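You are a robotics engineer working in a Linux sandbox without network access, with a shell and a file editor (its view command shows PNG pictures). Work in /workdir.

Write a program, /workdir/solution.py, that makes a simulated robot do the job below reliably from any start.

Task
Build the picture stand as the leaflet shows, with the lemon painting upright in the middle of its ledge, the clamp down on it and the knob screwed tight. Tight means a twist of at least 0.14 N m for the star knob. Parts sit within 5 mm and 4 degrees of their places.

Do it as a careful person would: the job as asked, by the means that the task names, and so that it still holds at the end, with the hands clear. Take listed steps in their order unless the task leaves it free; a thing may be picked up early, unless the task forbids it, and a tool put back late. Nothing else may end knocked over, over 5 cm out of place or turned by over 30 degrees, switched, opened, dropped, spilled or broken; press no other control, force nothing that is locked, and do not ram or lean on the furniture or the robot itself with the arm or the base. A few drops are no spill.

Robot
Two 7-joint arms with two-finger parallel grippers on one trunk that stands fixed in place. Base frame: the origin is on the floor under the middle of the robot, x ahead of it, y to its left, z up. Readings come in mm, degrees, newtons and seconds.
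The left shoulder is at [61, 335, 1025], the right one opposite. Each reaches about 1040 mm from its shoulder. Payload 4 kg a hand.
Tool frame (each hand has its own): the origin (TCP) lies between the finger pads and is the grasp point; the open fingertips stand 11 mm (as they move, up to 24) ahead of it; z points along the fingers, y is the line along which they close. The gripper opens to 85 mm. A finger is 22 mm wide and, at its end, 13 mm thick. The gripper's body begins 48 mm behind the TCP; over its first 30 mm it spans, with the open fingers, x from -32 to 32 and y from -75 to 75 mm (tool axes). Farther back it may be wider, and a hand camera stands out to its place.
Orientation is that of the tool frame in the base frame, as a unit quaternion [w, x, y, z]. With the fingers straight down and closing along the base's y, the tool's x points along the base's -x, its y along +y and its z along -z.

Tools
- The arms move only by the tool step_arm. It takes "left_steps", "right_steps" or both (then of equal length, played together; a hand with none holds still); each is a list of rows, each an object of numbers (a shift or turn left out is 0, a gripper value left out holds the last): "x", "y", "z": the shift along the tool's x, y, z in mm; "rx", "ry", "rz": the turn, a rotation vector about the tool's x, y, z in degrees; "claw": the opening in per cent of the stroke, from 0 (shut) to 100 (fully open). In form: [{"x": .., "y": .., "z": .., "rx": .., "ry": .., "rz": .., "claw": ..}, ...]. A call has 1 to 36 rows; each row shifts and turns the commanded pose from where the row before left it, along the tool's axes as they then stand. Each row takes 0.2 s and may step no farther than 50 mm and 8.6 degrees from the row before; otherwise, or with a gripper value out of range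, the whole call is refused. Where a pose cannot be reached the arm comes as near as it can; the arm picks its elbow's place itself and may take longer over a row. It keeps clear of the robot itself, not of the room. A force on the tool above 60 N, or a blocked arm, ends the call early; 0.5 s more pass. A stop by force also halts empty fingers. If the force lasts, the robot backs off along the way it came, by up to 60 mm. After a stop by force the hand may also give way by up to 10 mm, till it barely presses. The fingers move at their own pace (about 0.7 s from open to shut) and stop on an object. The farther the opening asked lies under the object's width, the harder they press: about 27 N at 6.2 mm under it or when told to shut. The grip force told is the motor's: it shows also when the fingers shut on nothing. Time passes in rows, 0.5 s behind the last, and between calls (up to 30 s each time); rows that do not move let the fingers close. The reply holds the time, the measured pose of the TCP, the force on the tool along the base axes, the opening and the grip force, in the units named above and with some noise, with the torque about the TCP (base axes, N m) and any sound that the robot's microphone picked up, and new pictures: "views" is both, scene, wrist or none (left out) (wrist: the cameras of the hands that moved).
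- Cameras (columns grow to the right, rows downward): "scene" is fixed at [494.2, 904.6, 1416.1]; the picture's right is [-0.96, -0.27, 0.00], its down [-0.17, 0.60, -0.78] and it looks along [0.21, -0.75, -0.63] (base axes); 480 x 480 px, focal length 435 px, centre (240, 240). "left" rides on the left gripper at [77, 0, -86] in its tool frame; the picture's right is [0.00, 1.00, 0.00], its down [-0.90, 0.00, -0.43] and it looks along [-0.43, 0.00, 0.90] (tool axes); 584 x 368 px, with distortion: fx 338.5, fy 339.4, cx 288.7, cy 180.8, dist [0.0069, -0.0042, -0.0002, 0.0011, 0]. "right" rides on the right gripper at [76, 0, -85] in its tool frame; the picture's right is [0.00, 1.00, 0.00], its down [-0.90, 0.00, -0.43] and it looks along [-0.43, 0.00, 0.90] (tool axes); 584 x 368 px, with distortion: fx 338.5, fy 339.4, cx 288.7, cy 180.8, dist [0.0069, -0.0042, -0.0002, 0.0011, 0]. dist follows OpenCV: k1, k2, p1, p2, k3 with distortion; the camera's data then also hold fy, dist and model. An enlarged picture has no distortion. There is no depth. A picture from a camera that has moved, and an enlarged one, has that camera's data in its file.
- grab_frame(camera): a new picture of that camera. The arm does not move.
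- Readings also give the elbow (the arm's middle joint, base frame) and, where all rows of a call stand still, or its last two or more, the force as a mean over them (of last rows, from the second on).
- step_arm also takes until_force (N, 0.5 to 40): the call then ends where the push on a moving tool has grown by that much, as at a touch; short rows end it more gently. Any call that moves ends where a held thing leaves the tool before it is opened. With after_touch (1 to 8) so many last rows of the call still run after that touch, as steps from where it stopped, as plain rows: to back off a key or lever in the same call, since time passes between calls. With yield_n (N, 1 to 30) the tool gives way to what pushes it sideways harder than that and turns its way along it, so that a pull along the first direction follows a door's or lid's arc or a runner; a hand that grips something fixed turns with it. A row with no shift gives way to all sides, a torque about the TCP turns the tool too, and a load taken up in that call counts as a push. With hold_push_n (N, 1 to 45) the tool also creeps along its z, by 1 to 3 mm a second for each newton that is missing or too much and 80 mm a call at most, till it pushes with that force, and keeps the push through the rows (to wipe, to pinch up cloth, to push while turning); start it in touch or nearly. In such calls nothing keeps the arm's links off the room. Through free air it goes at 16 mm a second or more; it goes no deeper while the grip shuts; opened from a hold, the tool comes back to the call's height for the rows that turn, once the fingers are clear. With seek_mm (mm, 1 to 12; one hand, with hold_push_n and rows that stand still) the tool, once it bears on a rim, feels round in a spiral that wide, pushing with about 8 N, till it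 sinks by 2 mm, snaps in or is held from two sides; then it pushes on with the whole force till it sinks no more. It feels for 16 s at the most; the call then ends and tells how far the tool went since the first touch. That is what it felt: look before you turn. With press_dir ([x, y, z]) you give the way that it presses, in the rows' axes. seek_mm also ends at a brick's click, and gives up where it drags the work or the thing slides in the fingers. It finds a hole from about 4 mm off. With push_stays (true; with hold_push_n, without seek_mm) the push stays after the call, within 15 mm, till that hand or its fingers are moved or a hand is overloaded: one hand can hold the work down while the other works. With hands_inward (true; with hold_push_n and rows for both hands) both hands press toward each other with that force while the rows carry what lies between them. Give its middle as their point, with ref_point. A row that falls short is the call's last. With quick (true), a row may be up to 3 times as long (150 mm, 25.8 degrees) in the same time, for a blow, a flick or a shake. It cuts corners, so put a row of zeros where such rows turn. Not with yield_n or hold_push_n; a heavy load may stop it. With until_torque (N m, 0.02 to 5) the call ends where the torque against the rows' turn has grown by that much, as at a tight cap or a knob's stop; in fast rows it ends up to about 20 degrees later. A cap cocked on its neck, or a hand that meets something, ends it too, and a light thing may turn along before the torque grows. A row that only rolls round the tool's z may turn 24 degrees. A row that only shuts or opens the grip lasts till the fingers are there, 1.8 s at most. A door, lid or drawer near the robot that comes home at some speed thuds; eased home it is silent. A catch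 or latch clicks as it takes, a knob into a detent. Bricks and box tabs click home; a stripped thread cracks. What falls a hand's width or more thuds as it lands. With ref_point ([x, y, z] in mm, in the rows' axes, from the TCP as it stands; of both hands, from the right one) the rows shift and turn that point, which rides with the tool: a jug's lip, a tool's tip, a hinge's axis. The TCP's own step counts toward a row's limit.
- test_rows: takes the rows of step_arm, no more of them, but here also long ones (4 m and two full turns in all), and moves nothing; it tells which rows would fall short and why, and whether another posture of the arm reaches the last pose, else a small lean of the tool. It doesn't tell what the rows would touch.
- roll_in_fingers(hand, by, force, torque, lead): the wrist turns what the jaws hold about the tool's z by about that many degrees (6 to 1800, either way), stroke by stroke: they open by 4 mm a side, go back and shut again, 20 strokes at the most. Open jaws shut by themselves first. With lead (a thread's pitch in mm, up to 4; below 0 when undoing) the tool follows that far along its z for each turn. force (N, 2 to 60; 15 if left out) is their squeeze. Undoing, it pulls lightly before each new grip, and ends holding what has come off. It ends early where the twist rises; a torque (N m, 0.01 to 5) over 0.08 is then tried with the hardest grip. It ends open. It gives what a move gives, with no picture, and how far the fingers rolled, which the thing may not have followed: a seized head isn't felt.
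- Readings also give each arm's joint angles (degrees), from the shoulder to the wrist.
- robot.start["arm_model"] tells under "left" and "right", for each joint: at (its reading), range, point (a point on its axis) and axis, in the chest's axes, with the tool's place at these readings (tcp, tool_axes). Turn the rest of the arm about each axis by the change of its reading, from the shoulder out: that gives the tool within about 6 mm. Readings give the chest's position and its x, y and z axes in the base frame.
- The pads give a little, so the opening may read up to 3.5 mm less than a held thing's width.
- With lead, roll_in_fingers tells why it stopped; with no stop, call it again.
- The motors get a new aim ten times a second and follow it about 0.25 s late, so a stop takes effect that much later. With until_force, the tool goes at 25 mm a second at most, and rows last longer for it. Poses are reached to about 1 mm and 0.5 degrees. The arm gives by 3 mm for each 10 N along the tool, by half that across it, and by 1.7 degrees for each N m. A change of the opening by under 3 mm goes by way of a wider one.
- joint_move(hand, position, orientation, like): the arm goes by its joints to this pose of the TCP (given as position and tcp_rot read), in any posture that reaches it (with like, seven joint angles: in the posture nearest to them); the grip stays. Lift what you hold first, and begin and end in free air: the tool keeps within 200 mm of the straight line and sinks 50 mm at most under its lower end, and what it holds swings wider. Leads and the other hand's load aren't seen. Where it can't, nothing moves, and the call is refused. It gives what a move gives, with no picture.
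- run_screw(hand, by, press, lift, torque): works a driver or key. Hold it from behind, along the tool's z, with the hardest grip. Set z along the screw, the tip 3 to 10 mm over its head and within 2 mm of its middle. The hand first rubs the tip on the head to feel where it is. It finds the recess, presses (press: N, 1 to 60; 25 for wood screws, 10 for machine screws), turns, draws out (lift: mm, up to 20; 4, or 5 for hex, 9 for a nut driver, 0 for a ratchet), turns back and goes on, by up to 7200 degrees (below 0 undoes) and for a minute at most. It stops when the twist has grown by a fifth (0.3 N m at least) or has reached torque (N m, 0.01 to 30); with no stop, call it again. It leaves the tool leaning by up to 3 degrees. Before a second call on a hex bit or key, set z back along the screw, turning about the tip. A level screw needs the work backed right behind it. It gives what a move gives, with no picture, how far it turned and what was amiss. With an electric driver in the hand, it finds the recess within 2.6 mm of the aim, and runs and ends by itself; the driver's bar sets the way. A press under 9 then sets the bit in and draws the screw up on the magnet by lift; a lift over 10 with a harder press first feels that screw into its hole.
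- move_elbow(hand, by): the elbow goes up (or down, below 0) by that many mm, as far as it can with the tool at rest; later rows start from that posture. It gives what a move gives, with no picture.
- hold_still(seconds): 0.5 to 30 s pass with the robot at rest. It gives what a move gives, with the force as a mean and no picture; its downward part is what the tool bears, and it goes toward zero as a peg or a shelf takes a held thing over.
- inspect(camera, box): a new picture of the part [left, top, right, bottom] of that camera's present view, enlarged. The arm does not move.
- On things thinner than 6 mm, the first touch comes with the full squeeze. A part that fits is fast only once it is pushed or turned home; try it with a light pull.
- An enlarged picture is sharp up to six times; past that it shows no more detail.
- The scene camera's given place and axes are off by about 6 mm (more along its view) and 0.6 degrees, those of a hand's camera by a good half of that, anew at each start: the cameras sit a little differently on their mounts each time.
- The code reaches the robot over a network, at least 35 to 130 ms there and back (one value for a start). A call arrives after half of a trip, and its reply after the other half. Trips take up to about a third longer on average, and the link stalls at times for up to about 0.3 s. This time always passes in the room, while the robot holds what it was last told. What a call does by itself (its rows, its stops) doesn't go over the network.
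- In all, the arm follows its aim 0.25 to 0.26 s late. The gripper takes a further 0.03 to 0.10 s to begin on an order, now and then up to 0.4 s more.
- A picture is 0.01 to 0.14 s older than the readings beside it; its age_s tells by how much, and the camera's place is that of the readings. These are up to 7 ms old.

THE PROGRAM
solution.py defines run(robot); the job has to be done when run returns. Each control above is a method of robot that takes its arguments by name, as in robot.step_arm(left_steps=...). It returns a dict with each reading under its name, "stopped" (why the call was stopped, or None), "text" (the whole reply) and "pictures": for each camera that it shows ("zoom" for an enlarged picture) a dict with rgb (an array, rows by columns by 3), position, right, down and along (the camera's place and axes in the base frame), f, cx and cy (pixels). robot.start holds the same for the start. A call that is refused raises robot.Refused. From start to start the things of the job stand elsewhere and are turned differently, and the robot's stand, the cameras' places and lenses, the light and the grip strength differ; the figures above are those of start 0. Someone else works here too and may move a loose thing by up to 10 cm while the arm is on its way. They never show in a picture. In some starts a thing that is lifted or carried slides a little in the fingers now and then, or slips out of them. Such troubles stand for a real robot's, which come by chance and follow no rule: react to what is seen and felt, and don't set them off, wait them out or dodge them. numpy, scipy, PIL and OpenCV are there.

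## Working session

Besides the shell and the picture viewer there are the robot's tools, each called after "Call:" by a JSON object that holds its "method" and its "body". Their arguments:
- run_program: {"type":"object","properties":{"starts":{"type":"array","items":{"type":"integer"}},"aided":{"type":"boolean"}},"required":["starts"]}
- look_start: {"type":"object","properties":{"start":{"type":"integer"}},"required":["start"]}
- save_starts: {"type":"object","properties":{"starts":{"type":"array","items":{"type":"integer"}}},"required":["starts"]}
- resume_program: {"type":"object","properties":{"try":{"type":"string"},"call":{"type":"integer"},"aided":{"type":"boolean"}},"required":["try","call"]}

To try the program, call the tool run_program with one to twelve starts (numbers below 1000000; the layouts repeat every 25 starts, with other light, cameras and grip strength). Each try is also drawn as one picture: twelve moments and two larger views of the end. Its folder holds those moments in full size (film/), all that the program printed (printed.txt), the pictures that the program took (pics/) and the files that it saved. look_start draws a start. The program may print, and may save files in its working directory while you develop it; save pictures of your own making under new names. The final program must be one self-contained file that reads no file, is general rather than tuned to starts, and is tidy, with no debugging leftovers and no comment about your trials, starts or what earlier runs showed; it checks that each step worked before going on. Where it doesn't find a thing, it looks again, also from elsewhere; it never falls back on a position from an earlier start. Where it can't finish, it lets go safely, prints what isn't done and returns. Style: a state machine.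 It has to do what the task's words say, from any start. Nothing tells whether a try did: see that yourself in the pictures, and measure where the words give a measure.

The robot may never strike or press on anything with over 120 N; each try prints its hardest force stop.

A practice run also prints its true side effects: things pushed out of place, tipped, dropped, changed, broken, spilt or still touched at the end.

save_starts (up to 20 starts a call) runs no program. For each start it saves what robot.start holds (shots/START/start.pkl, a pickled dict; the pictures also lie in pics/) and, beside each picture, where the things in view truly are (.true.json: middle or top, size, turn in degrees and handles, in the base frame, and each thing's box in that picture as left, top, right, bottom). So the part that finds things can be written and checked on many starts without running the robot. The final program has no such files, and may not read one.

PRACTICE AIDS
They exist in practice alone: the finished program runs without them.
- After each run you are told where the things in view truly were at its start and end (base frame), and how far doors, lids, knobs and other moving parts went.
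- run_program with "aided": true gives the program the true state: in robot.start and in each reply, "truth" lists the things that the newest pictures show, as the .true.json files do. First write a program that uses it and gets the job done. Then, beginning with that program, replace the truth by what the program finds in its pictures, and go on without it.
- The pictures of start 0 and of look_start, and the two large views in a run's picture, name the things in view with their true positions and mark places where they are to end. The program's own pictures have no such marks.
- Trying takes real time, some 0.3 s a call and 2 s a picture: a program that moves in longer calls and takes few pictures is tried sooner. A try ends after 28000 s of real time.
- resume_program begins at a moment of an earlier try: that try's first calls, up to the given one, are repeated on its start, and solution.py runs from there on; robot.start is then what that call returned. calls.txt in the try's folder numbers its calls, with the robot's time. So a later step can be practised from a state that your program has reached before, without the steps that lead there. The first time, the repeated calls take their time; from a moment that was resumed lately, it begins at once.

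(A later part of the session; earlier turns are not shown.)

```bash
cd /workdir/dev; cat e_arm.py f_pic.py g_shape.py h_parts.py
```

```text
# --------------------------------------------------------------- the robot

CAMERA_MOUNT = frame((76.8, 0.0, -85.3), np.array([[0.0, -0.9026, -0.4305],
                                                   [1.0, 0.0, 0.0],
                                                   [0.0, -0.4305, 0.9026]]) / (1.0, 1.0000086, 1.0000086))
LENS = np.array([338.5, 289.0, 181.0])
PICTURE_SIZE = np.array([584.0, 368.0])


class Trouble(Exception):
    """A step did not go as planned."""


class StandMoved(Trouble):
    """The stand has to be found anew."""


class Arm:
    """One arm: its readings, its commanded pose and its camera."""

    def __init__(self, rig, name):
        self.rig, self.name = rig, name
        start = rig.robot.start
        self.kin = Kinematics(start["arm_model"][name], np.array(start["chest position"]))
        self.mount = CAMERA_MOUNT.copy()
        self.table_colour = None
        self.aim = self.pose
        self.load = None
        self.way_out = []
        self.moving = False

    def reading(self, key):
        return self.rig.readings[f"{self.name}_{key}"]

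    @property
    def pose(self):
        w, x, y, z = self.reading("tcp_rot")
        return frame(self.reading("position"), Rotation.from_quat([x, y, z, w]).as_matrix())

    @property
    def joints(self):
        return np.array(self.reading("joint angles"), float)

    @property
    def opening(self):
        return float(self.reading("finger_gap"))

    @property
    def force(self):
        return np.array(self.reading("ft_force"), float)

    def boxes(self, with_load=True):
        groups = [limb_boxes(self.kin, self.kin.forward(self.joints)[1]).item(0),
                  hand_boxes(self.opening).at(self.pose)]
        if self.load and with_load:
            groups.append(self.load.shape.boxes.at(self.pose @ self.load.hold))
        return Boxes.join(groups)

    def step(self, rows, **options):
        """Plays rows; returns why they were cut short, or None."""
        stopped = self.rig.call("step_arm", **{f"{self.name}_steps": rows}, **options)
        self.moving = bool(stopped) or any(set(row) - {"claw"} for row in rows[-2:])
        if stopped or "hold_push_n" in options or "yield_n" in options:
            self.aim = self.pose
        else:
            for row in rows:
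                v = [row.get(k, 0.0) for k in ("x", "y", "z", "rx", "ry", "rz")]
                self.aim = self.aim @ frame(v[:3], rot(v[3:]))
        return stopped

    def rows_to(self, goals, pace):
        rows, last = [], self.aim
        for goal in goals:
            distance, angle = difference(last, goal)
            n = int(max(1, np.ceil(distance / pace), np.ceil(angle / min(6.0, 1.0 + pace / 3.0))))
            poses = [between(last, goal, k / n) for k in range(n + 1)]
            for a, b in zip(poses, poses[1:]):
                d = inv(a) @ b
                values = np.r_[d[:3, 3], rotvec(d[:3, :3])]
                rows.append(dict(zip(("x", "y", "z", "rx", "ry", "rz"), map(float, values))))
            last = goal
        return rows

    def line(self, *goals, pace=20.0, rest=0, **options):
        """Straight moves through the goals at pace mm a row, then rest rows at a standstill."""
        rows = self.rows_to(goals, pace) + [{}] * rest
        for i in range(0, len(rows), 36):
            stopped = self.step(rows[i:i + 36], **options)
            if stopped:
                return stopped
        return None

    def settle(self, goal, tolerance=0.8):
        """Moves to the goal in free air, and corrects the commanded pose by the measured one."""
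        for _ in range(4):
            stopped = self.line(goal, rest=2)
            distance, angle = difference(self.pose, goal)
            if stopped or (distance < tolerance and angle < 0.5 * tolerance):
                return stopped
            self.aim = between(self.aim, self.pose, 0.7)
        return None

    def wait(self, seconds=0.5):
        self.rig.call("hold_still", seconds=seconds)

    def steady(self):
        if self.moving:
            self.wait(0.8)
            self.moving = False

    def grip(self, opening):
        self.step([{"claw": float(np.clip(opening / 0.85, 0.0, 100.0))}])

    def swing(self, q):
        T = self.kin.forward(q)[0][0]
        x, y, z, w = Rotation.from_matrix(T[:3, :3]).as_quat()
        stopped = self.rig.call("joint_move", hand=self.name, position=(T[:3, 3]).tolist(),
                                orientation=[w, x, y, z], like=q.tolist())
        self.aim, self.moving = self.pose if stopped else T, True
        return stopped


class Rig:
    """The robot and its latest readings."""

    def __init__(self, robot):
        self.robot = robot
        self.readings = dict(robot.start)
        self.arms = {name: Arm(self, name) for name in HANDS}

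    def call(self, method, **arguments):
        try:
            reply = getattr(self.robot, method)(**arguments)
        except self.robot.Refused as refusal:
            raise Trouble(f"{method} was refused: {refusal}") from None
        self.readings.update(reply)
        return reply["stopped"]

    def other(self, arm):
        return self.arms["left" if arm.name == "right" else "right"]


# ---------------------------------------------------------------- pictures

class Picture:
    """A hand camera's picture, tied to the pose that the tool had."""

    def __init__(self, data, arm, position, blockers):
        self.arm, self.blockers = arm, blockers
        self.rgb = np.ascontiguousarray(data["rgb"])
        self.height, self.width = self.rgb.shape[:2]
        self.f = float(data["f"])
        self.centre = np.array([data["cx"], data["cy"]]) - 0.5
        if "dist" in data:
            given = np.array([[self.f, 0, self.centre[0]], [0, data["fy"], self.centre[1]], [0, 0, 1]])
            square = given.copy()
            square[1, 1] = self.f
            maps = cv2.initUndistortRectifyMap(given, np.array(data["dist"], float), None, square,
                                               (self.width, self.height), cv2.CV_32FC1)
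            self.rgb = cv2.remap(self.rgb, *maps, cv2.INTER_CUBIC, borderMode=cv2.BORDER_REPLICATE)
        axes = Rotation.from_matrix(np.stack([data[k] for k in ("right", "down", "along")], 1))
        self.tool = frame(position, axes.as_matrix() @ CAMERA_MOUNT[:3, :3].T)
        self.tone = cv2.GaussianBlur(np.sqrt(self.rgb.astype(np.float32) / 255.0), (0, 0), 0.6)

    @property
    def pose(self):
        return self.tool @ self.arm.mount

    def project(self, points, pose=None):
        """Pixels and depths of base-frame points."""
        c = apply(inv(self.pose if pose is None else pose), points)
        depth = np.maximum(c[..., 2], 1e-3)
        return self.centre + self.f * c[..., :2] / depth[..., None], depth

    def rays(self, pixels):
        xy = (pixels - self.centre) / self.f
        return np.concatenate([xy, np.ones(xy.shape[:-1] + (1,))], -1)

    def on_plane(self, pixels, z):
        T = self.pose
        d = self.rays(pixels) @ T[:3, :3].T
        return T[:3, 3] + d * (z - T[2, 3]) / d[..., 2:]

    def inside(self, pixels, border=0.0):
        return ((pixels >= border) & (pixels <= (self.width - 1 - border, self.height - 1 - border))).all(-1)

    def unblocked(self, hiders=None):
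        """Mask of the pixels that neither the robot nor the hiders cover."""
        mask = np.full((self.height, self.width), 255, np.uint8)
        b = self.blockers if hiders is None else Boxes.join([self.blockers, hiders])
        solids = Boxes(b.centre, b.axes, b.half + b.radius[:, None] + 2.0, b.radius)
        for corners in solids.corners().reshape(-1, 8, 3):
            pixels, depth = self.project(corners)
            if depth.min() > 15.0:
                cv2.fillConvexPoly(mask, cv2.convexHull(pixels.clip(-4000, 4000).astype(np.int32)), 0)
        mask[:3] = mask[-3:] = mask[:, :3] = mask[:, -3:] = 0
        return mask

    def from_above(self, image, grid, z, mode=cv2.INTER_LINEAR):
        """The image redrawn on a level plane; rows run along x and columns along y."""
        T = inv(self.pose)
        K = np.array([[self.f, 0, self.centre[0]], [0, self.f, self.centre[1]], [0, 0, 1]])
        plane = np.array([[0, grid.step, grid.x0], [grid.step, 0, grid.y0], [0, 0, z], [0, 0, 1]])
        H = K @ T[:3] @ plane
        out = cv2.warpPerspective(image, H, grid.shape[::-1], flags=mode | cv2.WARP_INVERSE_MAP)
        rows, columns = np.ogrid[:grid.shape[0], :grid.shape[1]]
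        out[H[2, 0] * columns + H[2, 1] * rows + H[2, 2] < 20.0] = 0
        return out


class Grid:
    def __init__(self, x0, x1, y0, y1, step):
        self.x0, self.y0, self.step = x0, y0, step
        self.shape = (int((x1 - x0) / step), int((y1 - y0) / step))

    def place(self, row, column):
        return np.stack([self.x0 + row * self.step, self.y0 + column * self.step], -1)


def grain_matches(pictures, table):
    """Pixels of the same spots of the table's grain in pairs of pictures."""
    grid = Grid(450.0, 1050.0, -700.0, 850.0, 1.0)
    maps = []
    for picture in pictures:
        grey = picture.from_above(picture.tone.mean(2), grid, table, cv2.INTER_CUBIC)
        detail = cv2.GaussianBlur(grey, (0, 0), 0.9) - cv2.GaussianBlur(grey, (0, 0), 4.0)
        detail /= np.sqrt(cv2.GaussianBlur(detail ** 2, (0, 0), 8.0)) + 0.002
        seen = picture.from_above(picture.unblocked(), grid, table, cv2.INTER_NEAREST)
        calm = cv2.blur(np.abs(cv2.GaussianBlur(grey, (0, 0), 2.0) - cv2.GaussianBlur(grey, (0, 0), 6.0)), (5, 5))
        usable = cv2.erode(seen & ((calm < 0.022) * np.uint8(255)), np.ones((25, 25), np.uint8))
        maps.append((np.clip(128 + 45 * detail, 0, 255).astype(np.uint8), usable))
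    matches = []
    for i, j in itertools.combinations(range(len(pictures)), 2):
        spots = cv2.goodFeaturesToTrack(maps[i][0], 150, 0.05, 14, mask=maps[i][1] & maps[j][1], blockSize=11)
        if spots is None:
            continue
        spots = spots[:, 0].astype(int)
        spots = spots[((spots > 30) & (spots < np.array(grid.shape[::-1]) - 31)).all(1)]
        start = []
        for c, r in spots:
            score = cv2.matchTemplate(maps[j][0][r - 30:r + 31, c - 30:c + 31],
                                      maps[i][0][r - 13:r + 14, c - 13:c + 14], cv2.TM_CCOEFF_NORMED)
            _, best, _, (dc, dr) = cv2.minMaxLoc(score)
            if best > 0.65:
                start.append((c, r, c + dc - 17, r + dr - 17))
        if len(start) < 6:
            continue
        a, b = (np.array(start, np.float32)[:, k:k + 2].copy() for k in (0, 2))
        b, found, _ = cv2.calcOpticalFlowPyrLK(maps[i][0], maps[j][0], a, b, winSize=(25, 25), maxLevel=0,
                                               flags=cv2.OPTFLOW_USE_INITIAL_FLOW)
        pixels = []
        for picture, spot in ((pictures[i], a), (pictures[j], b)):
            xy = grid.place(spot[:, 1], spot[:, 0])[found[:, 0] > 0].astype(float)
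            pixels.append(picture.project(np.c_[xy, np.full(len(xy), table)])[0])
        matches.append((pictures[i], pictures[j], *pixels))
    return matches


def calibrate(arms, pictures):
    """Finds where the cameras sit on their mounts; returns the table's height."""
    def residuals(x):
        for arm, v in zip(arms, x[:12].reshape(2, 6)):
            arm.mount = frame(CAMERA_MOUNT[:3, 3] + v[:3], CAMERA_MOUNT[:3, :3] @ rot(v[3:]))
        z = TABLE_HEIGHT + x[12]
        return np.concatenate([(p.on_plane(a, z) - q.on_plane(b, z))[:, :2] for p, q, a, b in matches])

    def solve(x, scales, table_spread):
        spread = np.r_[np.tile([3.0, 3.0, 6.0, 0.5, 0.5, 0.5], 2), table_spread]
        share = np.concatenate([np.full(len(m[2]), 10.0 / (10 + len(m[2]))) for m in matches])
        for scale in scales:
            r = residuals(x)
            J = np.stack([(residuals(x + 0.01 * e) - r).ravel() / 0.01 for e in np.eye(13)], 1)
            w = np.repeat(3.0 * share / (1.0 + (r ** 2).sum(1) / scale ** 2) ** 2, 2)
            x = x - np.linalg.solve((J.T * w) @ J + np.diag(spread ** -2.0), (J.T * w) @ r.ravel() + x / spread ** 2)
        return x

    x = np.zeros(13)
    for scales in ((8.0, 4.0, 2.0, 1.0, 0.7), (1.0, 0.7, 0.7, 0.7)):
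        matches = grain_matches(pictures, TABLE_HEIGHT + x[12])
        if sum(len(m[2]) for m in matches) < 60:
            raise Trouble("too little of the table's grain was seen to calibrate the cameras")
        x = solve(x, scales, 30.0)
        residuals(x)
    free = x[12]
    if abs(x[12]) < 3.0:
        x = solve(x, (0.7, 0.7), 0.02)
    if np.median(np.linalg.norm(residuals(x), axis=1)) > 1.0:
        raise Trouble("the cameras' calibration did not settle")
    print("table", free, np.median(np.linalg.norm(residuals(x), axis=1)), x.round(2))  # DEV
    return TABLE_HEIGHT + x[12]


# ------------------------------------------------------------ part models

class Shape:
    """A rigid model: boxes for collisions and hiding, edge samples for matching pictures."""

    def __init__(self):
        self.boxes = Boxes.of([])
        self.rows = np.zeros((0, 14))

    def edge(self, a, b, n1, n2, radius):
        """A convex edge from a to b between faces with normals n1 and n2, rounded by radius."""
        a, b, n1, n2 = (np.asarray(v, float) for v in (a, b, n1, n2))
        length = np.linalg.norm(b - a)
        n = int(length / 1.5 + 0.73)
        ends = min(0.3, (min(radius, 3.0) + 0.5) / length) if n > 2 else 0.0
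        t = ends + (1 - 2 * ends) * (np.arange(n) + 0.5) / max(n, 1)
        core = a + t[:, None] * (b - a) - radius * (n1 + n2) / (1.0 + n1 @ n2)
        rest = np.r_[unit(b - a), n1, n2, radius, length / max(n, 1)]
        self.rows = np.r_[self.rows, np.c_[core, np.tile(rest, (n, 1))]]

    def outline(self, points, normal, radius, closed=True):
        """The rim of a face; the face lies to the left, seen from outside."""
        points = np.asarray(points, float)
        for a, b in zip(points if closed else points[:-1], np.roll(points, -1, 0)):
            self.edge(a, b, normal, unit(np.cross(b - a, normal)), radius)

    def block(self, span, radius=1.0, T=np.eye(4), edges=True):
        box = Boxes.of([span]).at(T)
        self.boxes = Boxes.join([self.boxes, box])
        c, A, h = box.centre[0], box.axes[0].T, box.half[0]
        for i, s, t in itertools.product(range(3 * edges), (-1, 1), (-1, 1)):
            j, k = (i + 1) % 3, (i + 2) % 3
            middle = c + s * h[j] * A[j] + t * h[k] * A[k]
            self.edge(middle - h[i] * A[i], middle + h[i] * A[i], s * A[j], t * A[k], radius)

    def hole(self, x, z, half_x, half_y, up, T=np.eye(4)):
        corners = [(x + s * half_x, t * half_y, z) for s, t in ((1, 1), (1, -1), (-1, -1), (-1, 1))]
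        self.outline(apply(T, corners[::up]), up * T[:3, 2], 1.5)

    def ring(self, T, radius, inward=False, rounding=0.3):
        a = np.linspace(0, 2 * np.pi, max(12, int(radius * 3)), endpoint=False)[::-1 if inward else 1]
        self.outline(apply(T, radius * 1.01 * np.c_[np.cos(a), np.sin(a), 0 * a]), T[:3, 2], rounding)

    def rod(self, radius, z0, z1):
        side = radius * 0.7
        self.block((-side, side, -side, side, z0, z1), edges=False)
        for s, t in itertools.product((-1, 1), repeat=2):
            self.edge((s * radius, t * radius, z0), (s * radius, t * radius, z1), s * EX, t * EY, radius)

    def taper(self, levels):
        """A tip whose section goes through the levels (z, half width, half thickness)."""
        for (z0, x0, y0), (z1, x1, y1) in zip(levels, levels[1:]):
            self.block((-x1, x1, -y1, y1, z0, z1), edges=False)
            for s, t in itertools.product((-1, 1), repeat=2):
                self.edge((s * x0, t * y0, z0), (s * x1, t * y1, z1),
                          unit((s * (z1 - z0), 0, x0 - x1)), unit((0, t * (z1 - z0), y0 - y1)), 0.4)
        self.outline([(x1, y1, z1), (-x1, y1, z1), (-x1, -y1, z1), (x1, -y1, z1)], EZ, 0.4)

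    def finish(self):
        """Drops the samples that lie on joints between blocks."""
        core, n1, n2, radius = self.rows[:, :3], self.rows[:, 6:9], self.rows[:, 9:12], self.rows[:, 12:13]
        corner = core + radius * (n1 + n2) / (1.0 + (n1 * n2).sum(1, keepdims=True))
        covered = []
        for a, b in ((1, 1), (1, -1), (-1, 1)):
            d = (corner + 0.6 * (a * n1 + b * n2))[:, None] - self.boxes.centre
            covered.append((np.abs(np.einsum("pbi,bij->pbj", d, self.boxes.axes)) < self.boxes.half).all(2).any(1))
        rim = ~covered[0] & ~covered[1] & covered[2]
        self.rows = self.rows[~np.any(covered, 0) | (rim & (radius[:, 0] == 1.5)) | (radius[:, 0] < 0.5)]
        corners = self.boxes.corners()
        self.middle = (corners.min(0) + corners.max(0)) / 2
        self.size = np.linalg.norm(corners - self.middle, axis=1).max()
        return self

    def resting_poses(self, twins):
        """The ways it can lie on a table, centred over the origin, the steadiest first."""
        points = self.boxes.corners()
        weight = np.average(self.boxes.centre, 0, self.boxes.half.prod(1))
        found = []
        for plane in np.unique(ConvexHull(points).equations.round(4), axis=0):
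            down, height = plane[:3], -(plane[:3] @ weight + plane[3])
            if any((twin[:3, :3] @ down) @ other > 0.97 for twin in twins for _, other, _ in found):
                continue
            R = tool_frame((0, 0, 0), -down, np.cross(-down, EX if abs(down[0]) < 0.8 else EY))[:3, :3].T
            foot = ((points - weight) @ R.T)[np.abs(points @ down + plane[3]) < 0.3, :2]
            margin = -ConvexHull(foot, qhull_options="QJ").equations[:, 2].max()
            if margin > 0.11 * height:
                middle = R @ self.middle
                found.append((margin / height, down, frame((-middle[0], -middle[1], -plane[3]), R)))
        return [T for _, _, T in sorted(found, key=lambda f: -f[0])]


ORDER = ("mast", "right post", "left post", "ledge", "rail", "painting", "clamp", "knob")
BEAM = shift(0.0, -22.5, 46.0) @ turn(EX, -12.0)
MORTISE = 28.0
MAST_TOP = 290.0 - MORTISE
POST_SPACING = 90.0
INSERT = shift(0.0, -17.0, 36.0) @ turn(EX, 90.0)
STAR = (29.0, 42.7)


def base_shape():
    s = Shape()
    for k in (1, -1):
        s.block((k * 114.2, k * 135.8, -102.3, 102.3, 0, 38), 3.0)
    s.block((-117, 117, 62.3, 87.5, 9.5, 29), 3.0)
    s.block((-114, 114, -30, 22, -33.8, 0), T=BEAM)
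    s.hole(0, 0, 14.0, 7.0, 1, BEAM)
    for k in (1, -1):
        s.hole(k * POST_SPACING, 0, 10.0, 8.0, 1, BEAM)
    return s.finish()


def mast_shape():
    s = Shape()
    s.block((-14, 14, -7, 7, 0, 273.5))
    s.taper([(273.5, 14, 7), (283.3, 12.3, 5.4), (290, 7.5, 3.5)])
    s.rows = s.rows[np.abs(s.rows[:, 2] - 272.5) > 0.01]
    return s.finish()


def post_shape():
    s = Shape()
    s.block((-10, 10, -8, 8, 0, 163))
    s.block((-6, 6, -5, 5, 163, 181))
    return s.finish()


def ledge_shape():
    s = Shape()
    s.block((-110, 110, -44, -9.2, 0, 13))
    s.block((-110, 110, -44, -35, 12.99, 21))
    s.block((-26, 26, -13.9, 16.7, 0, 36))
    s.hole(0, 36, 14.45, 7.4, 1)
    s.hole(0, 0, 14.45, 7.4, -1)
    return s.finish()


def rail_shape():
    s = Shape()
    s.block((-110, 110, -14, 14, 0, 18))
    for z, up in ((18, 1), (0, -1)):
        s.hole(0, z, 14.45, 7.45, up)
        for k in (1, -1):
            s.hole(k * POST_SPACING, z, 6.45, 5.4, up)
    return s.finish()


def painting_shape():
    s = Shape()
    s.block((-100, 100, -8.6, 8.6, 0, 160), 0.6)
    return s.finish()


def clamp_shape():
    s = Shape()
    s.block((-25, 25, -16.5, 16.4, 0, 54))
    s.block((-25, 25, -42.4, -16.5, 0, 9))
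    s.block((-25, 25, -42.4, -33.3, -8, 0))
    s.hole(0, 54, 14.5, 7.35, 1)
    s.hole(0, 0, 14.5, 7.35, -1)
    s.ring(INSERT, 5.4)
    s.ring(INSERT, 3.2, True)
    return s.finish()


def knob_shape():
    s = Shape()
    s.rod(3.0, 0, 12.5)
    s.rod(7.0, 12.5, STAR[0])
    s.ring(shift(z=12.5) @ turn(EX, 180), 7.0, rounding=0.45)
    a = np.radians(np.arange(12) * 30.0)
    star = np.tile([15.6, 12.1], 6)[:, None] * np.c_[np.cos(a), np.sin(a), 0 * a]
    s.outline(star + STAR[1] * EZ, EZ, 1.0)
    s.outline(star[::-1] + STAR[0] * EZ, -EZ, 1.0)
    for k in range(0, 12, 2):
        s.edge(star[k] + STAR[0] * EZ, star[k] + STAR[1] * EZ, unit(np.cross(star[k] - star[k - 1], EZ)),
               unit(np.cross(star[k + 1] - star[k], EZ)), 2.0)
    for k in range(3):
        s.block((-7, 7, -12, 12, *STAR), T=turn(EZ, 60 * k), edges=False)
    return s.finish()


def rest_shape():
    s = Shape()
    for k in (1, -1):
        s.block((-60, 60, k * 9.2, k * 35, 0, 22))
    s.block((-60, 60, -9.2, 9.2, 0, 5.7), edges=False)
    return s.finish()


def block_shape():
    s = Shape()
    s.block((-30, 30, -30, 30, 0, 19))
    s.ring(shift(z=19), 3.6, True)
    return s.finish()


class Grip:
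    """Tool poses, in a part's frame, that close on two opposite faces of a box of it."""

    def __init__(self, shape, span, axis, anchors, cost, T=np.eye(4),
                 depths=(1.0, 3.0, 5.0, 9.0, 14.0), angles=np.arange(0.0, 360.0, 15.0)):
        low, high = np.array(span, float).reshape(3, 2).T
        self.width = high[axis] - low[axis]
        closing, tip = np.eye(3)[axis], fingertip(self.width)
        turns = np.array([tool_frame((0, 0, 0), rot(closing, a) @ np.roll(closing, 1), side * closing)
                          for a in angles for side in (1, -1)])
        t, a, d = (g.ravel() for g in np.meshgrid(range(len(turns)), range(len(anchors)), depths))
        poses = turns[t]
        poses[:, :3, 3] = np.array(anchors, float)[a] + poses[:, :3, 2] * (d - tip)[:, None]
        pad = np.array([(x, 0, tip - z, 1) for x in np.linspace(-9, 9, 5) for z in np.linspace(1.5, 34.5, 12)])
        spots = (poses @ pad.T)[:, :3].transpose(0, 2, 1)
        area = 13.2 * ((spots > low) & (spots < high)).all(2).sum(1)
        poses = T @ poses
        room = np.minimum(*(gap(hand_boxes(self.width + 12.0).at(poses @ shift(z=-back)), shape.boxes, 10.0)
                            for back in (0.0, 20.0)))
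        keep = (area > 110.0) & (room > 2.5)
        self.poses = poses[keep]
        self.cost = (50.0 * np.maximum(0.0, 1.0 - area / 330.0) + np.broadcast_to(cost, len(anchors))[a])[keep]


def stick_grips(shape, half_x, half_y, length, best):
    heights = np.arange(55.0, length - 20.0, 15.0)
    span, anchors = (-half_x, half_x, -half_y, half_y, 0, length), heights[:, None] * EZ
    return [Grip(shape, span, axis, anchors, 0.15 * np.abs(heights - best) + 10.0 * axis) for axis in (0, 1)]


def base_grips(shape):
    places = np.arange(-80.0, 81.0, 20.0)
    return [Grip(shape, (-114, 114, -30, 22, -34, 0), 1, [(x, -4, -17) for x in places],
                 0.4 * np.abs(places), BEAM, depths=(3.0, 7.0, 11.0))]


def ledge_grips(shape):
    places = np.array([-95.0, -75.0, -55.0, 55.0, 75.0, 95.0])
    sleeve = [(0, y, z) for y in (-6, 0, 6) for z in (18, 24, 29)]
    return [Grip(shape, (-26, 26, -13.9, 16.7, 0, 36), 0, sleeve, 0.0, depths=(3.0, 8.0, 13.0)),
            Grip(shape, (-110, 110, -44, -9.2, 0, 13), 1, [(x, -26.6, 6.5) for x in places], 0.3 * np.abs(places)),
            Grip(shape, (-110, 110, -44, -35, 0, 21), 2, [(x, -30, 10.5) for x in places], 0.4 * np.abs(places))]


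def rail_grips(shape):
    places = np.arange(-90.0, 91.0, 15.0)
    return [Grip(shape, (-110, 110, -14, 14, 0, 18), axis, [(x, 0, 9) for x in places],
                 0.15 * np.abs(places), depths=(-6.0, -2.0, 1.0, 3.5, 6.0, 11.0)) for axis in (1, 2)]


def painting_grips(shape):
    rim = [(x, 0, z) for x in np.arange(-90.0, 91.0, 15.0) for z in (8, 152)]
    rim += [(x, 0, z) for x in (-92, 92) for z in np.arange(20.0, 141.0, 20.0)]
    return [Grip(shape, (-100, 100, -8.6, 8.6, 0, 160), 1, rim, [0.25 * abs(x) for x, _, _ in rim],
                 depths=(3.0, 7.0, 12.0))]


def clamp_grips(shape):
    span, depths = (-25, 25, -16.5, 16.4, 0, 54), (3.0, 8.0, 13.0)
    return [Grip(shape, span, 0, [(0, 0, z) for z in (18, 27, 36)], (2.0, 0.0, 2.0), depths=depths),
            Grip(shape, span, 1, [(x, 0, 34) for x in (-10, 0, 10)], 15.0, depths=depths),
            Grip(shape, span, 2, [(x, 0, 27) for x in (-10, 0, 10)], 15.0, depths=depths)]


def knob_grips(shape):
    span = (-9, 9, -13.5, 13.5, *STAR)
    return [Grip(shape, span, 1, [(0, 0, 36)], 0.0, turn(EZ, a), depths=(2.0, 6.0)) for a in (0, 60, 120)]


class Part:
    """A thing on the table: its model, its place in the stand and what is known of it.

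    The seat is given in the beam's frame, and the entry is the lift above the seat at which the
    part first meets the stand. Twins are the turns that leave it the same.
    """

    def __init__(self, name, shape, material, usual, grips=None, seat=None, entry=0.0, twins=()):
        self.name, self.shape, self.material, self.seat, self.entry = name, shape, material, seat, entry
        self.grips = grips(shape) if grips else []
        self.twins = self.lookalikes = [np.eye(4), *twins]
        self.rests = [moved(usual, -apply(usual, shape.middle) * (1, 1, 0))]
        self.rests += [T for T in shape.resting_poses(self.twins)
                       if all(T[2, :3] @ (usual @ twin)[2, :3] < 0.97 for twin in self.twins)]
        self.layings = self.rests
        self.pose = self.hold = self.last_seen = None
        self.fitted = self.upset = False

    def boxes(self):
        return self.shape.boxes.at(self.pose)


def half_turns(height):
    return [turn(EZ, 180)] + [shift(z=height) @ turn(axis, 180) for axis in (EX, EY)]


def make_parts():
    upright, lying, clamp_seat = np.eye(4), turn(EX, -90), shift(z=173.0)
    parts = [Part("base", base_shape(), "beech", upright, base_grips),
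             Part("mast", mast_shape(), "beech", shift(z=7) @ lying, lambda s: stick_grips(s, 14, 7, 273, 100),
                  shift(z=-MORTISE), MORTISE, [turn(EZ, 180)])]
    parts += [Part(f"{side} post", post_shape(), "beech", shift(z=8) @ lying,
                   lambda s: stick_grips(s, 10, 8, 163, 85), shift(x, 0, -MORTISE), MORTISE, [turn(EZ, 180)])
              for side, x in (("right", POST_SPACING), ("left", -POST_SPACING))]
    parts += [Part("ledge", ledge_shape(), "beech", upright, ledge_grips, shift(), MAST_TOP),
              Part("rail", rail_shape(), "beech", upright, rail_grips, shift(z=163.0 - MORTISE), 127.0,
                   half_turns(18.0)),
              Part("painting", painting_shape(), "canvas", shift(z=6), painting_grips, shift(0, -24.0, 13.0), 23.0),
              Part("clamp", clamp_shape(), "beech", shift(z=16.4) @ lying, clamp_grips, clamp_seat, MAST_TOP - 173.0),
              Part("knob", knob_shape(), "plastic", upright, knob_grips, clamp_seat @ INSERT, 0.0,
                   [turn(EZ, a) for a in range(60, 360, 60)]),
              Part("rest", rest_shape(), "walnut", upright, twins=[turn(EZ, 180)]),
              Part("block", block_shape(), "walnut", upright, twins=[turn(EZ, a) for a in (90, 180, 270)])]
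    parts = {part.name: part for part in parts}
    parts["painting"].lookalikes = [np.eye(4)] + half_turns(160.0)
    return parts
```

```bash
cd /workdir/dev; cat i_fit.py j_find.py
```

```text
# ----------------------------------------------------------- model fitting

def visible_edges(shape, T, picture, blockers, spacing=4.0):
    """Edge samples in view: model points, model tangents, whether outline, and length in mm."""
    camera = picture.pose
    eye = apply(inv(T), camera[:3, 3])
    pixel = np.linalg.norm(eye - shape.middle) / picture.f
    stride = max(1, int(spacing * pixel / 1.5))
    rows = shape.rows[stride // 2::stride]
    core, tangent, n1, n2, radius = rows[:, :3], rows[:, 3:6], rows[:, 6:9], rows[:, 9:12], rows[:, 12:13]
    view = unit(eye - core)
    f1, f2 = (view * n1).sum(1), (view * n2).sum(1)
    crease = (f1 > 0.06) & (f2 > 0.06)
    side = unit(np.cross(tangent, view))
    side *= np.sign((side * (n1 + n2)).sum(1, keepdims=True))
    normal = np.where(crease[:, None], unit(n1 + n2), side)
    points = core + radius * normal
    keep = np.maximum(f1, f2) > 0.0
    keep &= ~(crease & ((radius[:, 0] > 2.5) | ((n1 * n2).sum(1) > 0.5)))
    keep &= np.abs((tangent * view).sum(1)) < 0.95
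    placed = apply(T, points)
    keep &= picture.inside(picture.project(placed, camera)[0], 5.0) & (placed[:, 2] > TABLE_HEIGHT + 3.5)
    index = np.flatnonzero(keep)
    index = index[~hidden(eye, points[index] + 1.2 * view[index], shape.boxes, 1.0)]
    index = index[~hidden(camera[:3, 3], apply(T, points[index] + 1.2 * view[index]), blockers, 0.3)]
    return points[index], tangent[index], ~crease[index], rows[index, 13] * stride


def edge_candidates(picture, pixels, along, normals, reach):
    """Offsets in pixels and strengths of the three best edges across each sample."""
    offsets = np.arange(-reach - 3, reach + 4, dtype=float)
    spots = (pixels[:, None, None] + normals[:, None, None] * offsets[:, None]
             + along[:, None, None] * np.array([-3.0, -1.0, 1.0, 3.0])[:, None, None]).astype(np.float32)
    spots = spots.reshape(len(pixels), -1, 2)
    profile = cv2.remap(picture.tone, spots, None, cv2.INTER_LINEAR, borderMode=cv2.BORDER_REPLICATE)
    profile = profile.reshape(len(pixels), 4, -1, 3).mean(1)
    slope = (profile[:, 3:-1] - profile[:, 1:-3]) * 0.75 + (profile[:, 4:] - profile[:, :-4]) * 0.125
    chroma = slope - slope.mean(2, keepdims=True)
    g = np.sqrt((slope ** 2).mean(2) + 6.0 * (chroma ** 2).mean(2))
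    left, middle, right = g[:, :-2], g[:, 1:-1], g[:, 2:]
    strength = np.where((middle >= left) & (middle > right), middle, 0.0)
    fine = offsets[3:-3] + 0.5 * (left - right) / np.minimum(left - 2 * middle + right, -1e-6)
    best = np.argsort(-strength, 1)[:, :3]
    return np.take_along_axis(fine, best, 1), np.take_along_axis(strength, best, 1)


class Freedom:
    """A small unknown motion about a pivot frame; spread holds its six deviations (mm, degrees)."""

    def __init__(self, pivot, spread):
        self.pivot, self.spread = pivot, np.maximum(np.asarray(spread, float), 1e-3)
        self.x, self.doubt = np.zeros(6), self.spread

    def change(self):
        return self.pivot @ frame(self.x[:3], rot(self.x[3:])) @ inv(self.pivot)

    def slopes(self, points, normals):
        lever = np.cross(points - self.pivot[:3, 3], normals)
        return np.c_[normals @ self.pivot[:3, :3], np.radians(lever) @ self.pivot[:3, :3]]


class Body:
    """A shape whose pose is fitted.

    Seen is the length of its edges in view and support the share that the pictures bear out;
    weakest is that share for the edges that fix it along its worst axis.
    """

    def __init__(self, shape, start, *freedoms):
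        self.shape, self.start, self.freedoms = shape, start, freedoms
        self.support = self.weakest = self.seen = 0.0

    @property
    def pose(self):
        T = self.start
        for freedom in self.freedoms[::-1]:
            T = freedom.change() @ T
        return T


class Evidence:
    """The edges found in one picture near where a body's pose predicts them."""

    def __init__(self, body, picture, wobble, blockers, reach):
        self.body, self.picture, self.wobble = body, picture, wobble
        T = wobble.change() @ body.pose
        self.points, tangents, outline, self.length = visible_edges(body.shape, T, picture, blockers)
        if len(self.points) < 4:
            return
        placed = apply(T, self.points)
        pixels, depth = picture.project(placed)
        along = unit(picture.project(apply(T, self.points + 0.5 * tangents))[0] - pixels)
        self.normals, self.scale = along[:, ::-1] * (1, -1), depth / picture.f
        span = int(np.clip(reach / np.median(self.scale), 3, 45))
        offsets, strength = edge_candidates(picture, pixels, along, self.normals, span)
        self.found = (pixels * self.normals).sum(1)[:, None] + offsets
        self.quality = strength ** 2 / (strength ** 2 + 0.025 ** 2) * (strength > 0.008)
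        self.quality *= 0.5 + 0.5 * strength / (strength.max(1, keepdims=True) + 1e-6)
        self.sigma = np.hypot(np.where(outline, 0.2, 0.4), 0.35 * self.scale)
        across = np.c_[self.normals, -(self.normals * (pixels - picture.centre)).sum(1) / picture.f]
        across = across @ picture.pose[:3, :3].T
        self.slopes = {f: f.slopes(placed, across) for f in (wobble, *body.freedoms)}
        self.counts = (self.length * np.where(outline, 1.0, 0.5))[:, None] * (across @ T[:3, :3]) ** 2

    def pull(self, slack):
        """Miss in mm, likeness and weight of each sample, with the candidates judged at the given slack."""
        pixels = self.picture.project(apply(self.wobble.change() @ self.body.pose, self.points))[0]
        miss = (self.found - (pixels * self.normals).sum(1)[:, None]) * self.scale[:, None]
        like = self.quality / (1.0 + (miss / np.hypot(slack, 1.5 * self.sigma)[:, None]) ** 2 / 2) ** 2
        best = like.argmax(1)[:, None]
        miss, like = (np.take_along_axis(v, best, 1)[:, 0] for v in (miss, like))
        return miss, like, like * self.length / 15.0 / (self.sigma ** 2 + 0.25 * slack ** 2)


def fit_bodies(bodies, pictures, hiders, reach=6.0):
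    """Fits the bodies' freedoms to the pictures' edges; each viewpoint may be a little off."""
    wobbles = {}
    for picture in pictures:
        place = picture.pose[:3, 3]
        same = [w for w in wobbles.values() if np.linalg.norm(w.pivot[:3, 3] - place) < 1.0]
        wobbles[picture] = same[0] if same else Freedom(picture.pose, (0.4, 0.4, 0.4, 0.07, 0.07, 0.07))
    freedoms = list(dict.fromkeys([f for body in bodies for f in body.freedoms] + list(wobbles.values())))
    slots = {f: np.arange(6 * k, 6 * k + 6) for k, f in enumerate(freedoms)}
    prior = np.concatenate([f.spread for f in freedoms]) ** -2.0
    for window in reach / 2.0 ** np.arange(np.ceil(np.log2(reach)) + 1):
        solids = {body: body.shape.boxes.at(body.pose) for body in bodies}
        evidence = [Evidence(body, picture, wobbles[picture], Boxes.join(
                        [picture.blockers, hiders] + [solids[b] for b in bodies if b is not body]), window + 0.5)
                    for body in bodies for picture in pictures]
        for slack in window * np.array([0.5, 0.35, 0.25, 0.2] if window > 1.0 else [0.4, 0.2, 0.0, 0.0]):
            H, g = np.diag(prior), -prior * np.concatenate([f.x for f in freedoms])
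            tally = {body: np.zeros((2, 3)) for body in bodies}
            for item in (item for item in evidence if len(item.points) >= 4):
                miss, like, w = item.pull(slack)
                J, where = np.hstack(list(item.slopes.values())), np.concatenate([slots[f] for f in item.slopes])
                H[np.ix_(where, where)] += (J.T * w) @ J
                g[where] += (J.T * w) @ miss
                tally[item.body] += like @ item.counts, item.counts.sum(0)
            step = np.linalg.solve(H, g)
            for f in freedoms:
                f.x = f.x + step[slots[f]]
    doubt = np.sqrt(np.diag(np.linalg.inv(H)))
    for f in freedoms:
        f.doubt = doubt[slots[f]]
    for body, (support, seen) in tally.items():
        body.support, body.seen = support.sum() / max(seen.sum(), 1.0), seen.sum()
        body.weakest = ((support + 3.0 * body.support) / (seen + 3.0)).min()


# ------------------------------------------------------------ finding things

DIRECTIONS = 16
LEMON_SPOTS = {"lemon": ((-35, 48), (35, 48), (0, 72)), "teal": ((-70, 130), (70, 130), (40, 145), (-40, 145)),
               "cloth": ((-85, 12), (85, 12))}


def table_colour(pictures, table):
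    grid = Grid(560.0, 900.0, -420.0, 600.0, 8.0)
    return np.median(np.concatenate([
        p.from_above(p.tone, grid, table)[p.from_above(p.unblocked(), grid, table, cv2.INTER_NEAREST) > 0]
        for p in pictures]), 0)


def colour_of(picture, material, blur=1.0):
    """An image in which the material stands out from the table, and a mask of where it may be."""
    ratio = cv2.GaussianBlur(picture.tone, (0, 0), blur) / picture.arm.table_colour + 0.02
    light, blue = ratio.mean(2), ratio[..., 2] / ratio[..., 0]
    if material == "beech":
        return np.log(light), (light > 1.06) & (blue < 1.13)
    if material == "walnut":
        purple = np.log(ratio[..., 0] * ratio[..., 2] / ratio[..., 1] ** 2)
        return 6.0 * np.clip(purple, 0.0, 0.06), (purple > 0.025) & (blue < 1.11)
    if material == "plastic":
        return np.log(blue), (light < 1.15) & (blue > 1.17) & (blue < 1.42)
    if material == "canvas":
        return np.clip((blue - 1.3) / 0.2, 0.0, 1.0) * light ** 2 * 0.5, blue > 1.35
    masks = {"teal": blue > 1.4, "lemon": blue < 0.75, "cloth": (blue > 1.07) & (blue < 1.35),
             "paper": (light > 1.15) & (blue > 1.13), "off table": blue > 1.09}
    return light, masks[material]


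class Overhead:
    """Where a material and its edges lie on level planes, by the vote of several pictures."""

    def __init__(self, pictures, grid, material, hiders=None):
        self.grid, self.layers, self.sources = grid, {}, []
        for picture in pictures:
            scale = (picture.pose[2, 3] - TABLE_HEIGHT + 40.0) / picture.f
            contrast, mask = colour_of(picture, material, float(np.clip(0.6 * grid.step / scale, 0.8, 6.0)))
            seen = picture.unblocked(hiders) > 0
            self.sources.append((picture, np.dstack([contrast, mask, seen]).astype(np.float32)))

    def layer(self, z):
        """Edge strength by outward direction, the material's share, and the number of views."""
        z = 4.0 * round(z / 4.0)
        if z not in self.layers:
            total = np.zeros((4,) + self.grid.shape, np.float32)
            for picture, image in self.sources:
                contrast, mask, seen = cv2.split(picture.from_above(image, self.grid, z))
                seen = cv2.erode((seen > 0.99).astype(np.float32), np.ones((3, 3)))
                gx, gy = (-cv2.Sobel(contrast, cv2.CV_32F, *order, scale=0.125) for order in ((0, 1), (1, 0)))
                norm = np.sqrt(gx ** 2 + gy ** 2 + 0.03 ** 2)
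                total += seen * np.stack([gx / norm, gy / norm, mask, seen])
            gx, gy, share = total[:3] / np.maximum(total[3], 1.0)
            size = np.hypot(gx, gy) + 1e-6
            angles = np.arange(DIRECTIONS) * 2 * np.pi / DIRECTIONS
            edges = [np.maximum(gx * float(np.cos(a)) + gy * float(np.sin(a)), 0) ** 3 / size ** 2 for a in angles]
            self.layers[z] = [cv2.dilate(e, np.ones((2, 2))) for e in edges], share, total[3]
        return self.layers[z]


def top_outline(shape, rest):
    """Points of a resting shape's outline from above, with outward angles and weights."""
    rows = shape.rows
    n1, n2, tangent = (rows[:, k:k + 3] @ rest[:3, :3].T for k in (6, 9, 3))
    outward = unit(np.cross(tangent, EZ))
    outward *= np.sign((outward * (n1 + n2)).sum(1, keepdims=True))
    points = apply(rest, rows[:, :3]) + rows[:, 12:13] * (outward + 0.5 * EZ)
    keep = (np.maximum(n1[:, 2], n2[:, 2]) > 0.3) & (np.minimum(n1[:, 2], n2[:, 2]) < 0.1)
    keep &= (np.abs(tangent[:, 2]) < 0.7) & (np.abs((outward * (n1 + n2)).sum(1)) > 0.3)
    beside = points + 2.5 * outward
    beside[:, 2] = -5.0
    keep &= ~hidden(1e5 * EZ, beside, shape.boxes.at(rest))
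    points, angle = points[keep], np.arctan2(outward[keep, 1], outward[keep, 0])
    side = np.round(angle / (np.pi / 2) + 0.01).astype(int) % 4
    chosen = [np.flatnonzero(side == k) for k in range(4)]
    chosen = [c[np.linspace(0, len(c) - 1, min(len(c) // 2 + 1, 12)).astype(int)] for c in chosen if len(c)]
    return [(points[c], angle[c]) for c in chosen]


def likely_poses(part, rest, overhead, table, count=6):
    """The best matches of a resting part's outline, as (score, pose)."""
    grid, sides = overhead.grid, top_outline(part.shape, rest)
    period = 360.0
    for twin in part.lookalikes:
        R = (rest @ twin @ inv(rest))[:3, :3]
        if R[2, 2] > 0.99 and abs(heading(R)) > 1.0:
            period = min(period, abs(heading(R)))
    reach = max(np.linalg.norm(points[:, :2], axis=1).max() for points, _ in sides)
    yaws = np.linspace(0.0, period, int(np.radians(period) * max(reach, 35.0) / (2.2 * grid.step)) + 1)[:-1]
    pad, (h, w) = int(reach / grid.step) + 4, grid.shape
    padded = {}

    def shifted(z, index, xy):
        key = round(z / 4.0), index
        if key not in padded:
            edges, share, _ = overhead.layer(z)
            padded[key] = np.pad(share if index is None else edges[index], pad)
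        r, c = np.round(xy / grid.step).astype(int) + pad
        return padded[key][r:r + h, c:c + w]

    peaks = []
    for yaw in yaws:
        R = rot(EZ, yaw)[:2, :2]
        edge, inside = np.ones((h, w), np.float32), np.zeros((h, w), np.float32)
        for points, angles in sides:
            angles = angles + np.radians(yaw)
            bins = np.round(angles * DIRECTIONS / (2 * np.pi)).astype(int) % DIRECTIONS
            spots, heights = points[:, :2] @ R.T, table + points[:, 2]
            inner = spots - 4.5 * np.c_[np.cos(angles), np.sin(angles)]
            edge *= 0.15 + sum(shifted(*v) for v in zip(heights, bins, spots)) / len(spots)
            inside += sum(shifted(z, None, xy) for z, xy in zip(heights[::3], inner[::3])) / len(inner[::3])
        score = (edge ** (1.0 / len(sides)) - 0.15) * (0.3 + 0.7 * inside / len(sides))
        for _ in range(3):
            _, best, _, (c, r) = cv2.minMaxLoc(score)
            peaks.append((best, *grid.place(r - 0.5, c - 0.5), yaw))
            cv2.circle(score, (c, r), int(15.0 / grid.step), 0.0, -1)
    kept = []
    for peak in sorted(peaks, reverse=True):
        if len(kept) < count and all(np.hypot(peak[1] - k[1], peak[2] - k[2]) > 14.0
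                                     or abs(wrap((peak[3] - k[3]) * 360.0 / period)) * period / 360.0 > 20.0
                                     for k in kept):
            kept.append(peak)
    return [(score, frame((x, y, table), rot(EZ, yaw)) @ rest) for score, x, y, yaw in kept]


def lemons_seen(T, pictures, blockers):
    """From -1 to 1: how well the colours on the painting's face agree with the pose T."""
    votes = []
    for picture, solids in zip(pictures, blockers):
        eye = picture.pose[:3, 3]
        if unit(apply(inv(T), eye) - 80.0 * EZ)[1] > -0.2:
            continue
        for material, spots in LEMON_SPOTS.items():
            points = apply(T, [(x, -9.0, z) for x, z in spots])
            pixels = picture.project(points)[0]
            pixels = pixels[picture.inside(pixels, 3.0) & ~hidden(eye, points, solids)].round().astype(int)
            if len(pixels):
                votes += list(2.0 * colour_of(picture, material)[1][pixels[:, 1], pixels[:, 0]] - 1.0)
    return sum(votes) / (len(votes) + 2.0)


def on_table(shape, T, shift_spread=4.0):
    """The freedom of a shape that lies on the table."""
    return Freedom(frame(apply(T, shape.middle)),
                   (shift_spread, shift_spread, 0, 0, 0, 1.5 + 50.0 * shift_spread / shape.size))


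def refit(part, T, pictures, things, reach=6.0):
    """The body of a part that lies on the table near the pose T."""
    body = Body(part.shape, T, on_table(part.shape, T))
    fit_bodies([body], pictures, things, reach)
    return body


def locate(part, pictures, overhead, rests, things, table):
    """The best reading of where a part lies, clear of the known things, as (quality, pose)."""
    candidates = [c for rest in rests for c in likely_poses(part, rest, overhead, table, 8)]
    candidates.sort(key=lambda c: -c[0])
    candidates = [(score, T) for score, T in candidates if gap(part.shape.boxes.at(T[None]), things)[0] > -5.0]
    results = [(0.0, None)]
    for score, T in candidates[:5]:
        if score < max(0.2, 0.7 * candidates[0][0]):
            break
        fit = refit(part, T, pictures, things)
        pose, quality = fit.pose, np.sqrt(score * fit.support) * min(1.0, fit.seen / 60.0)
        if part.material == "canvas":
            blockers = [Boxes.join([p.blockers, things]) for p in pictures]
            agreement, k = max((lemons_seen(pose @ twin, pictures, blockers), -k)
                               for k, twin in enumerate(part.lookalikes))
            pose, quality = pose @ part.lookalikes[-k], quality * (0.8 + 0.3 * agreement)
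        results.append((quality, pose))
    print("   ", part.name, [round(float(r[0]), 2) for r in results[1:]])  # DEV
    return max(results, key=lambda r: r[0])


def survey_room(room, pictures):
    """Finds the table's front edge, the wall at its right end and the leaflet's foot."""
    grid = Grid(380.0, 1200.0, -800.0, 800.0, 4.0)
    xs, ys = grid.place(np.arange(grid.shape[0]), np.zeros(grid.shape[0]))[:, 0], grid.y0 + 4.0 * np.arange(grid.shape[1])
    _, off, views_seen = Overhead(pictures, grid, "off table").layer(room.table)

    def border(places, share, seen):
        """Where, along the places, what isn't the table gives way to the table."""
        vote = np.cumsum((2.0 * share - 1.0) * np.minimum(seen, 20.0))
        return places[np.argmax(vote)] + grid.step / 2 if vote.max() > 40.0 else None

    seen = views_seen > 0
    middle = seen & (np.abs(ys - 50.0) < 450.0)
    room.front = border(xs[xs < 700], *(v[xs < 700] for v in share_of(off, middle, 1))) or room.front
    band = seen & ((xs > room.front + 30.0) & (xs < 900.0))[:, None]
    wall = border(ys[ys < -400], *(v[ys < -400] for v in share_of(off, band, 0)))
    room.wall = room.wall if wall is None else wall + 5.0
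    paper = (Overhead(pictures, grid, "paper").layer(room.table)[1] > 0.7) & (xs > 760.0)[:, None] & (ys > room.wall + 200.0)
    paper = ndimage.binary_opening(ndimage.binary_closing(paper, iterations=2), iterations=2)
    labels, n = ndimage.label(paper)
    if n:
        sheet = labels == 1 + np.argmax(np.bincount(labels.ravel())[1:])
        foot = np.c_[xs[sheet.argmax(0)], ys][sheet.any(0)]
        room.place_leaflet(foot)


def share_of(values, where, axis):
    count = where.sum(axis)
    return (values * where).sum(axis) / np.maximum(count, 1), count
```

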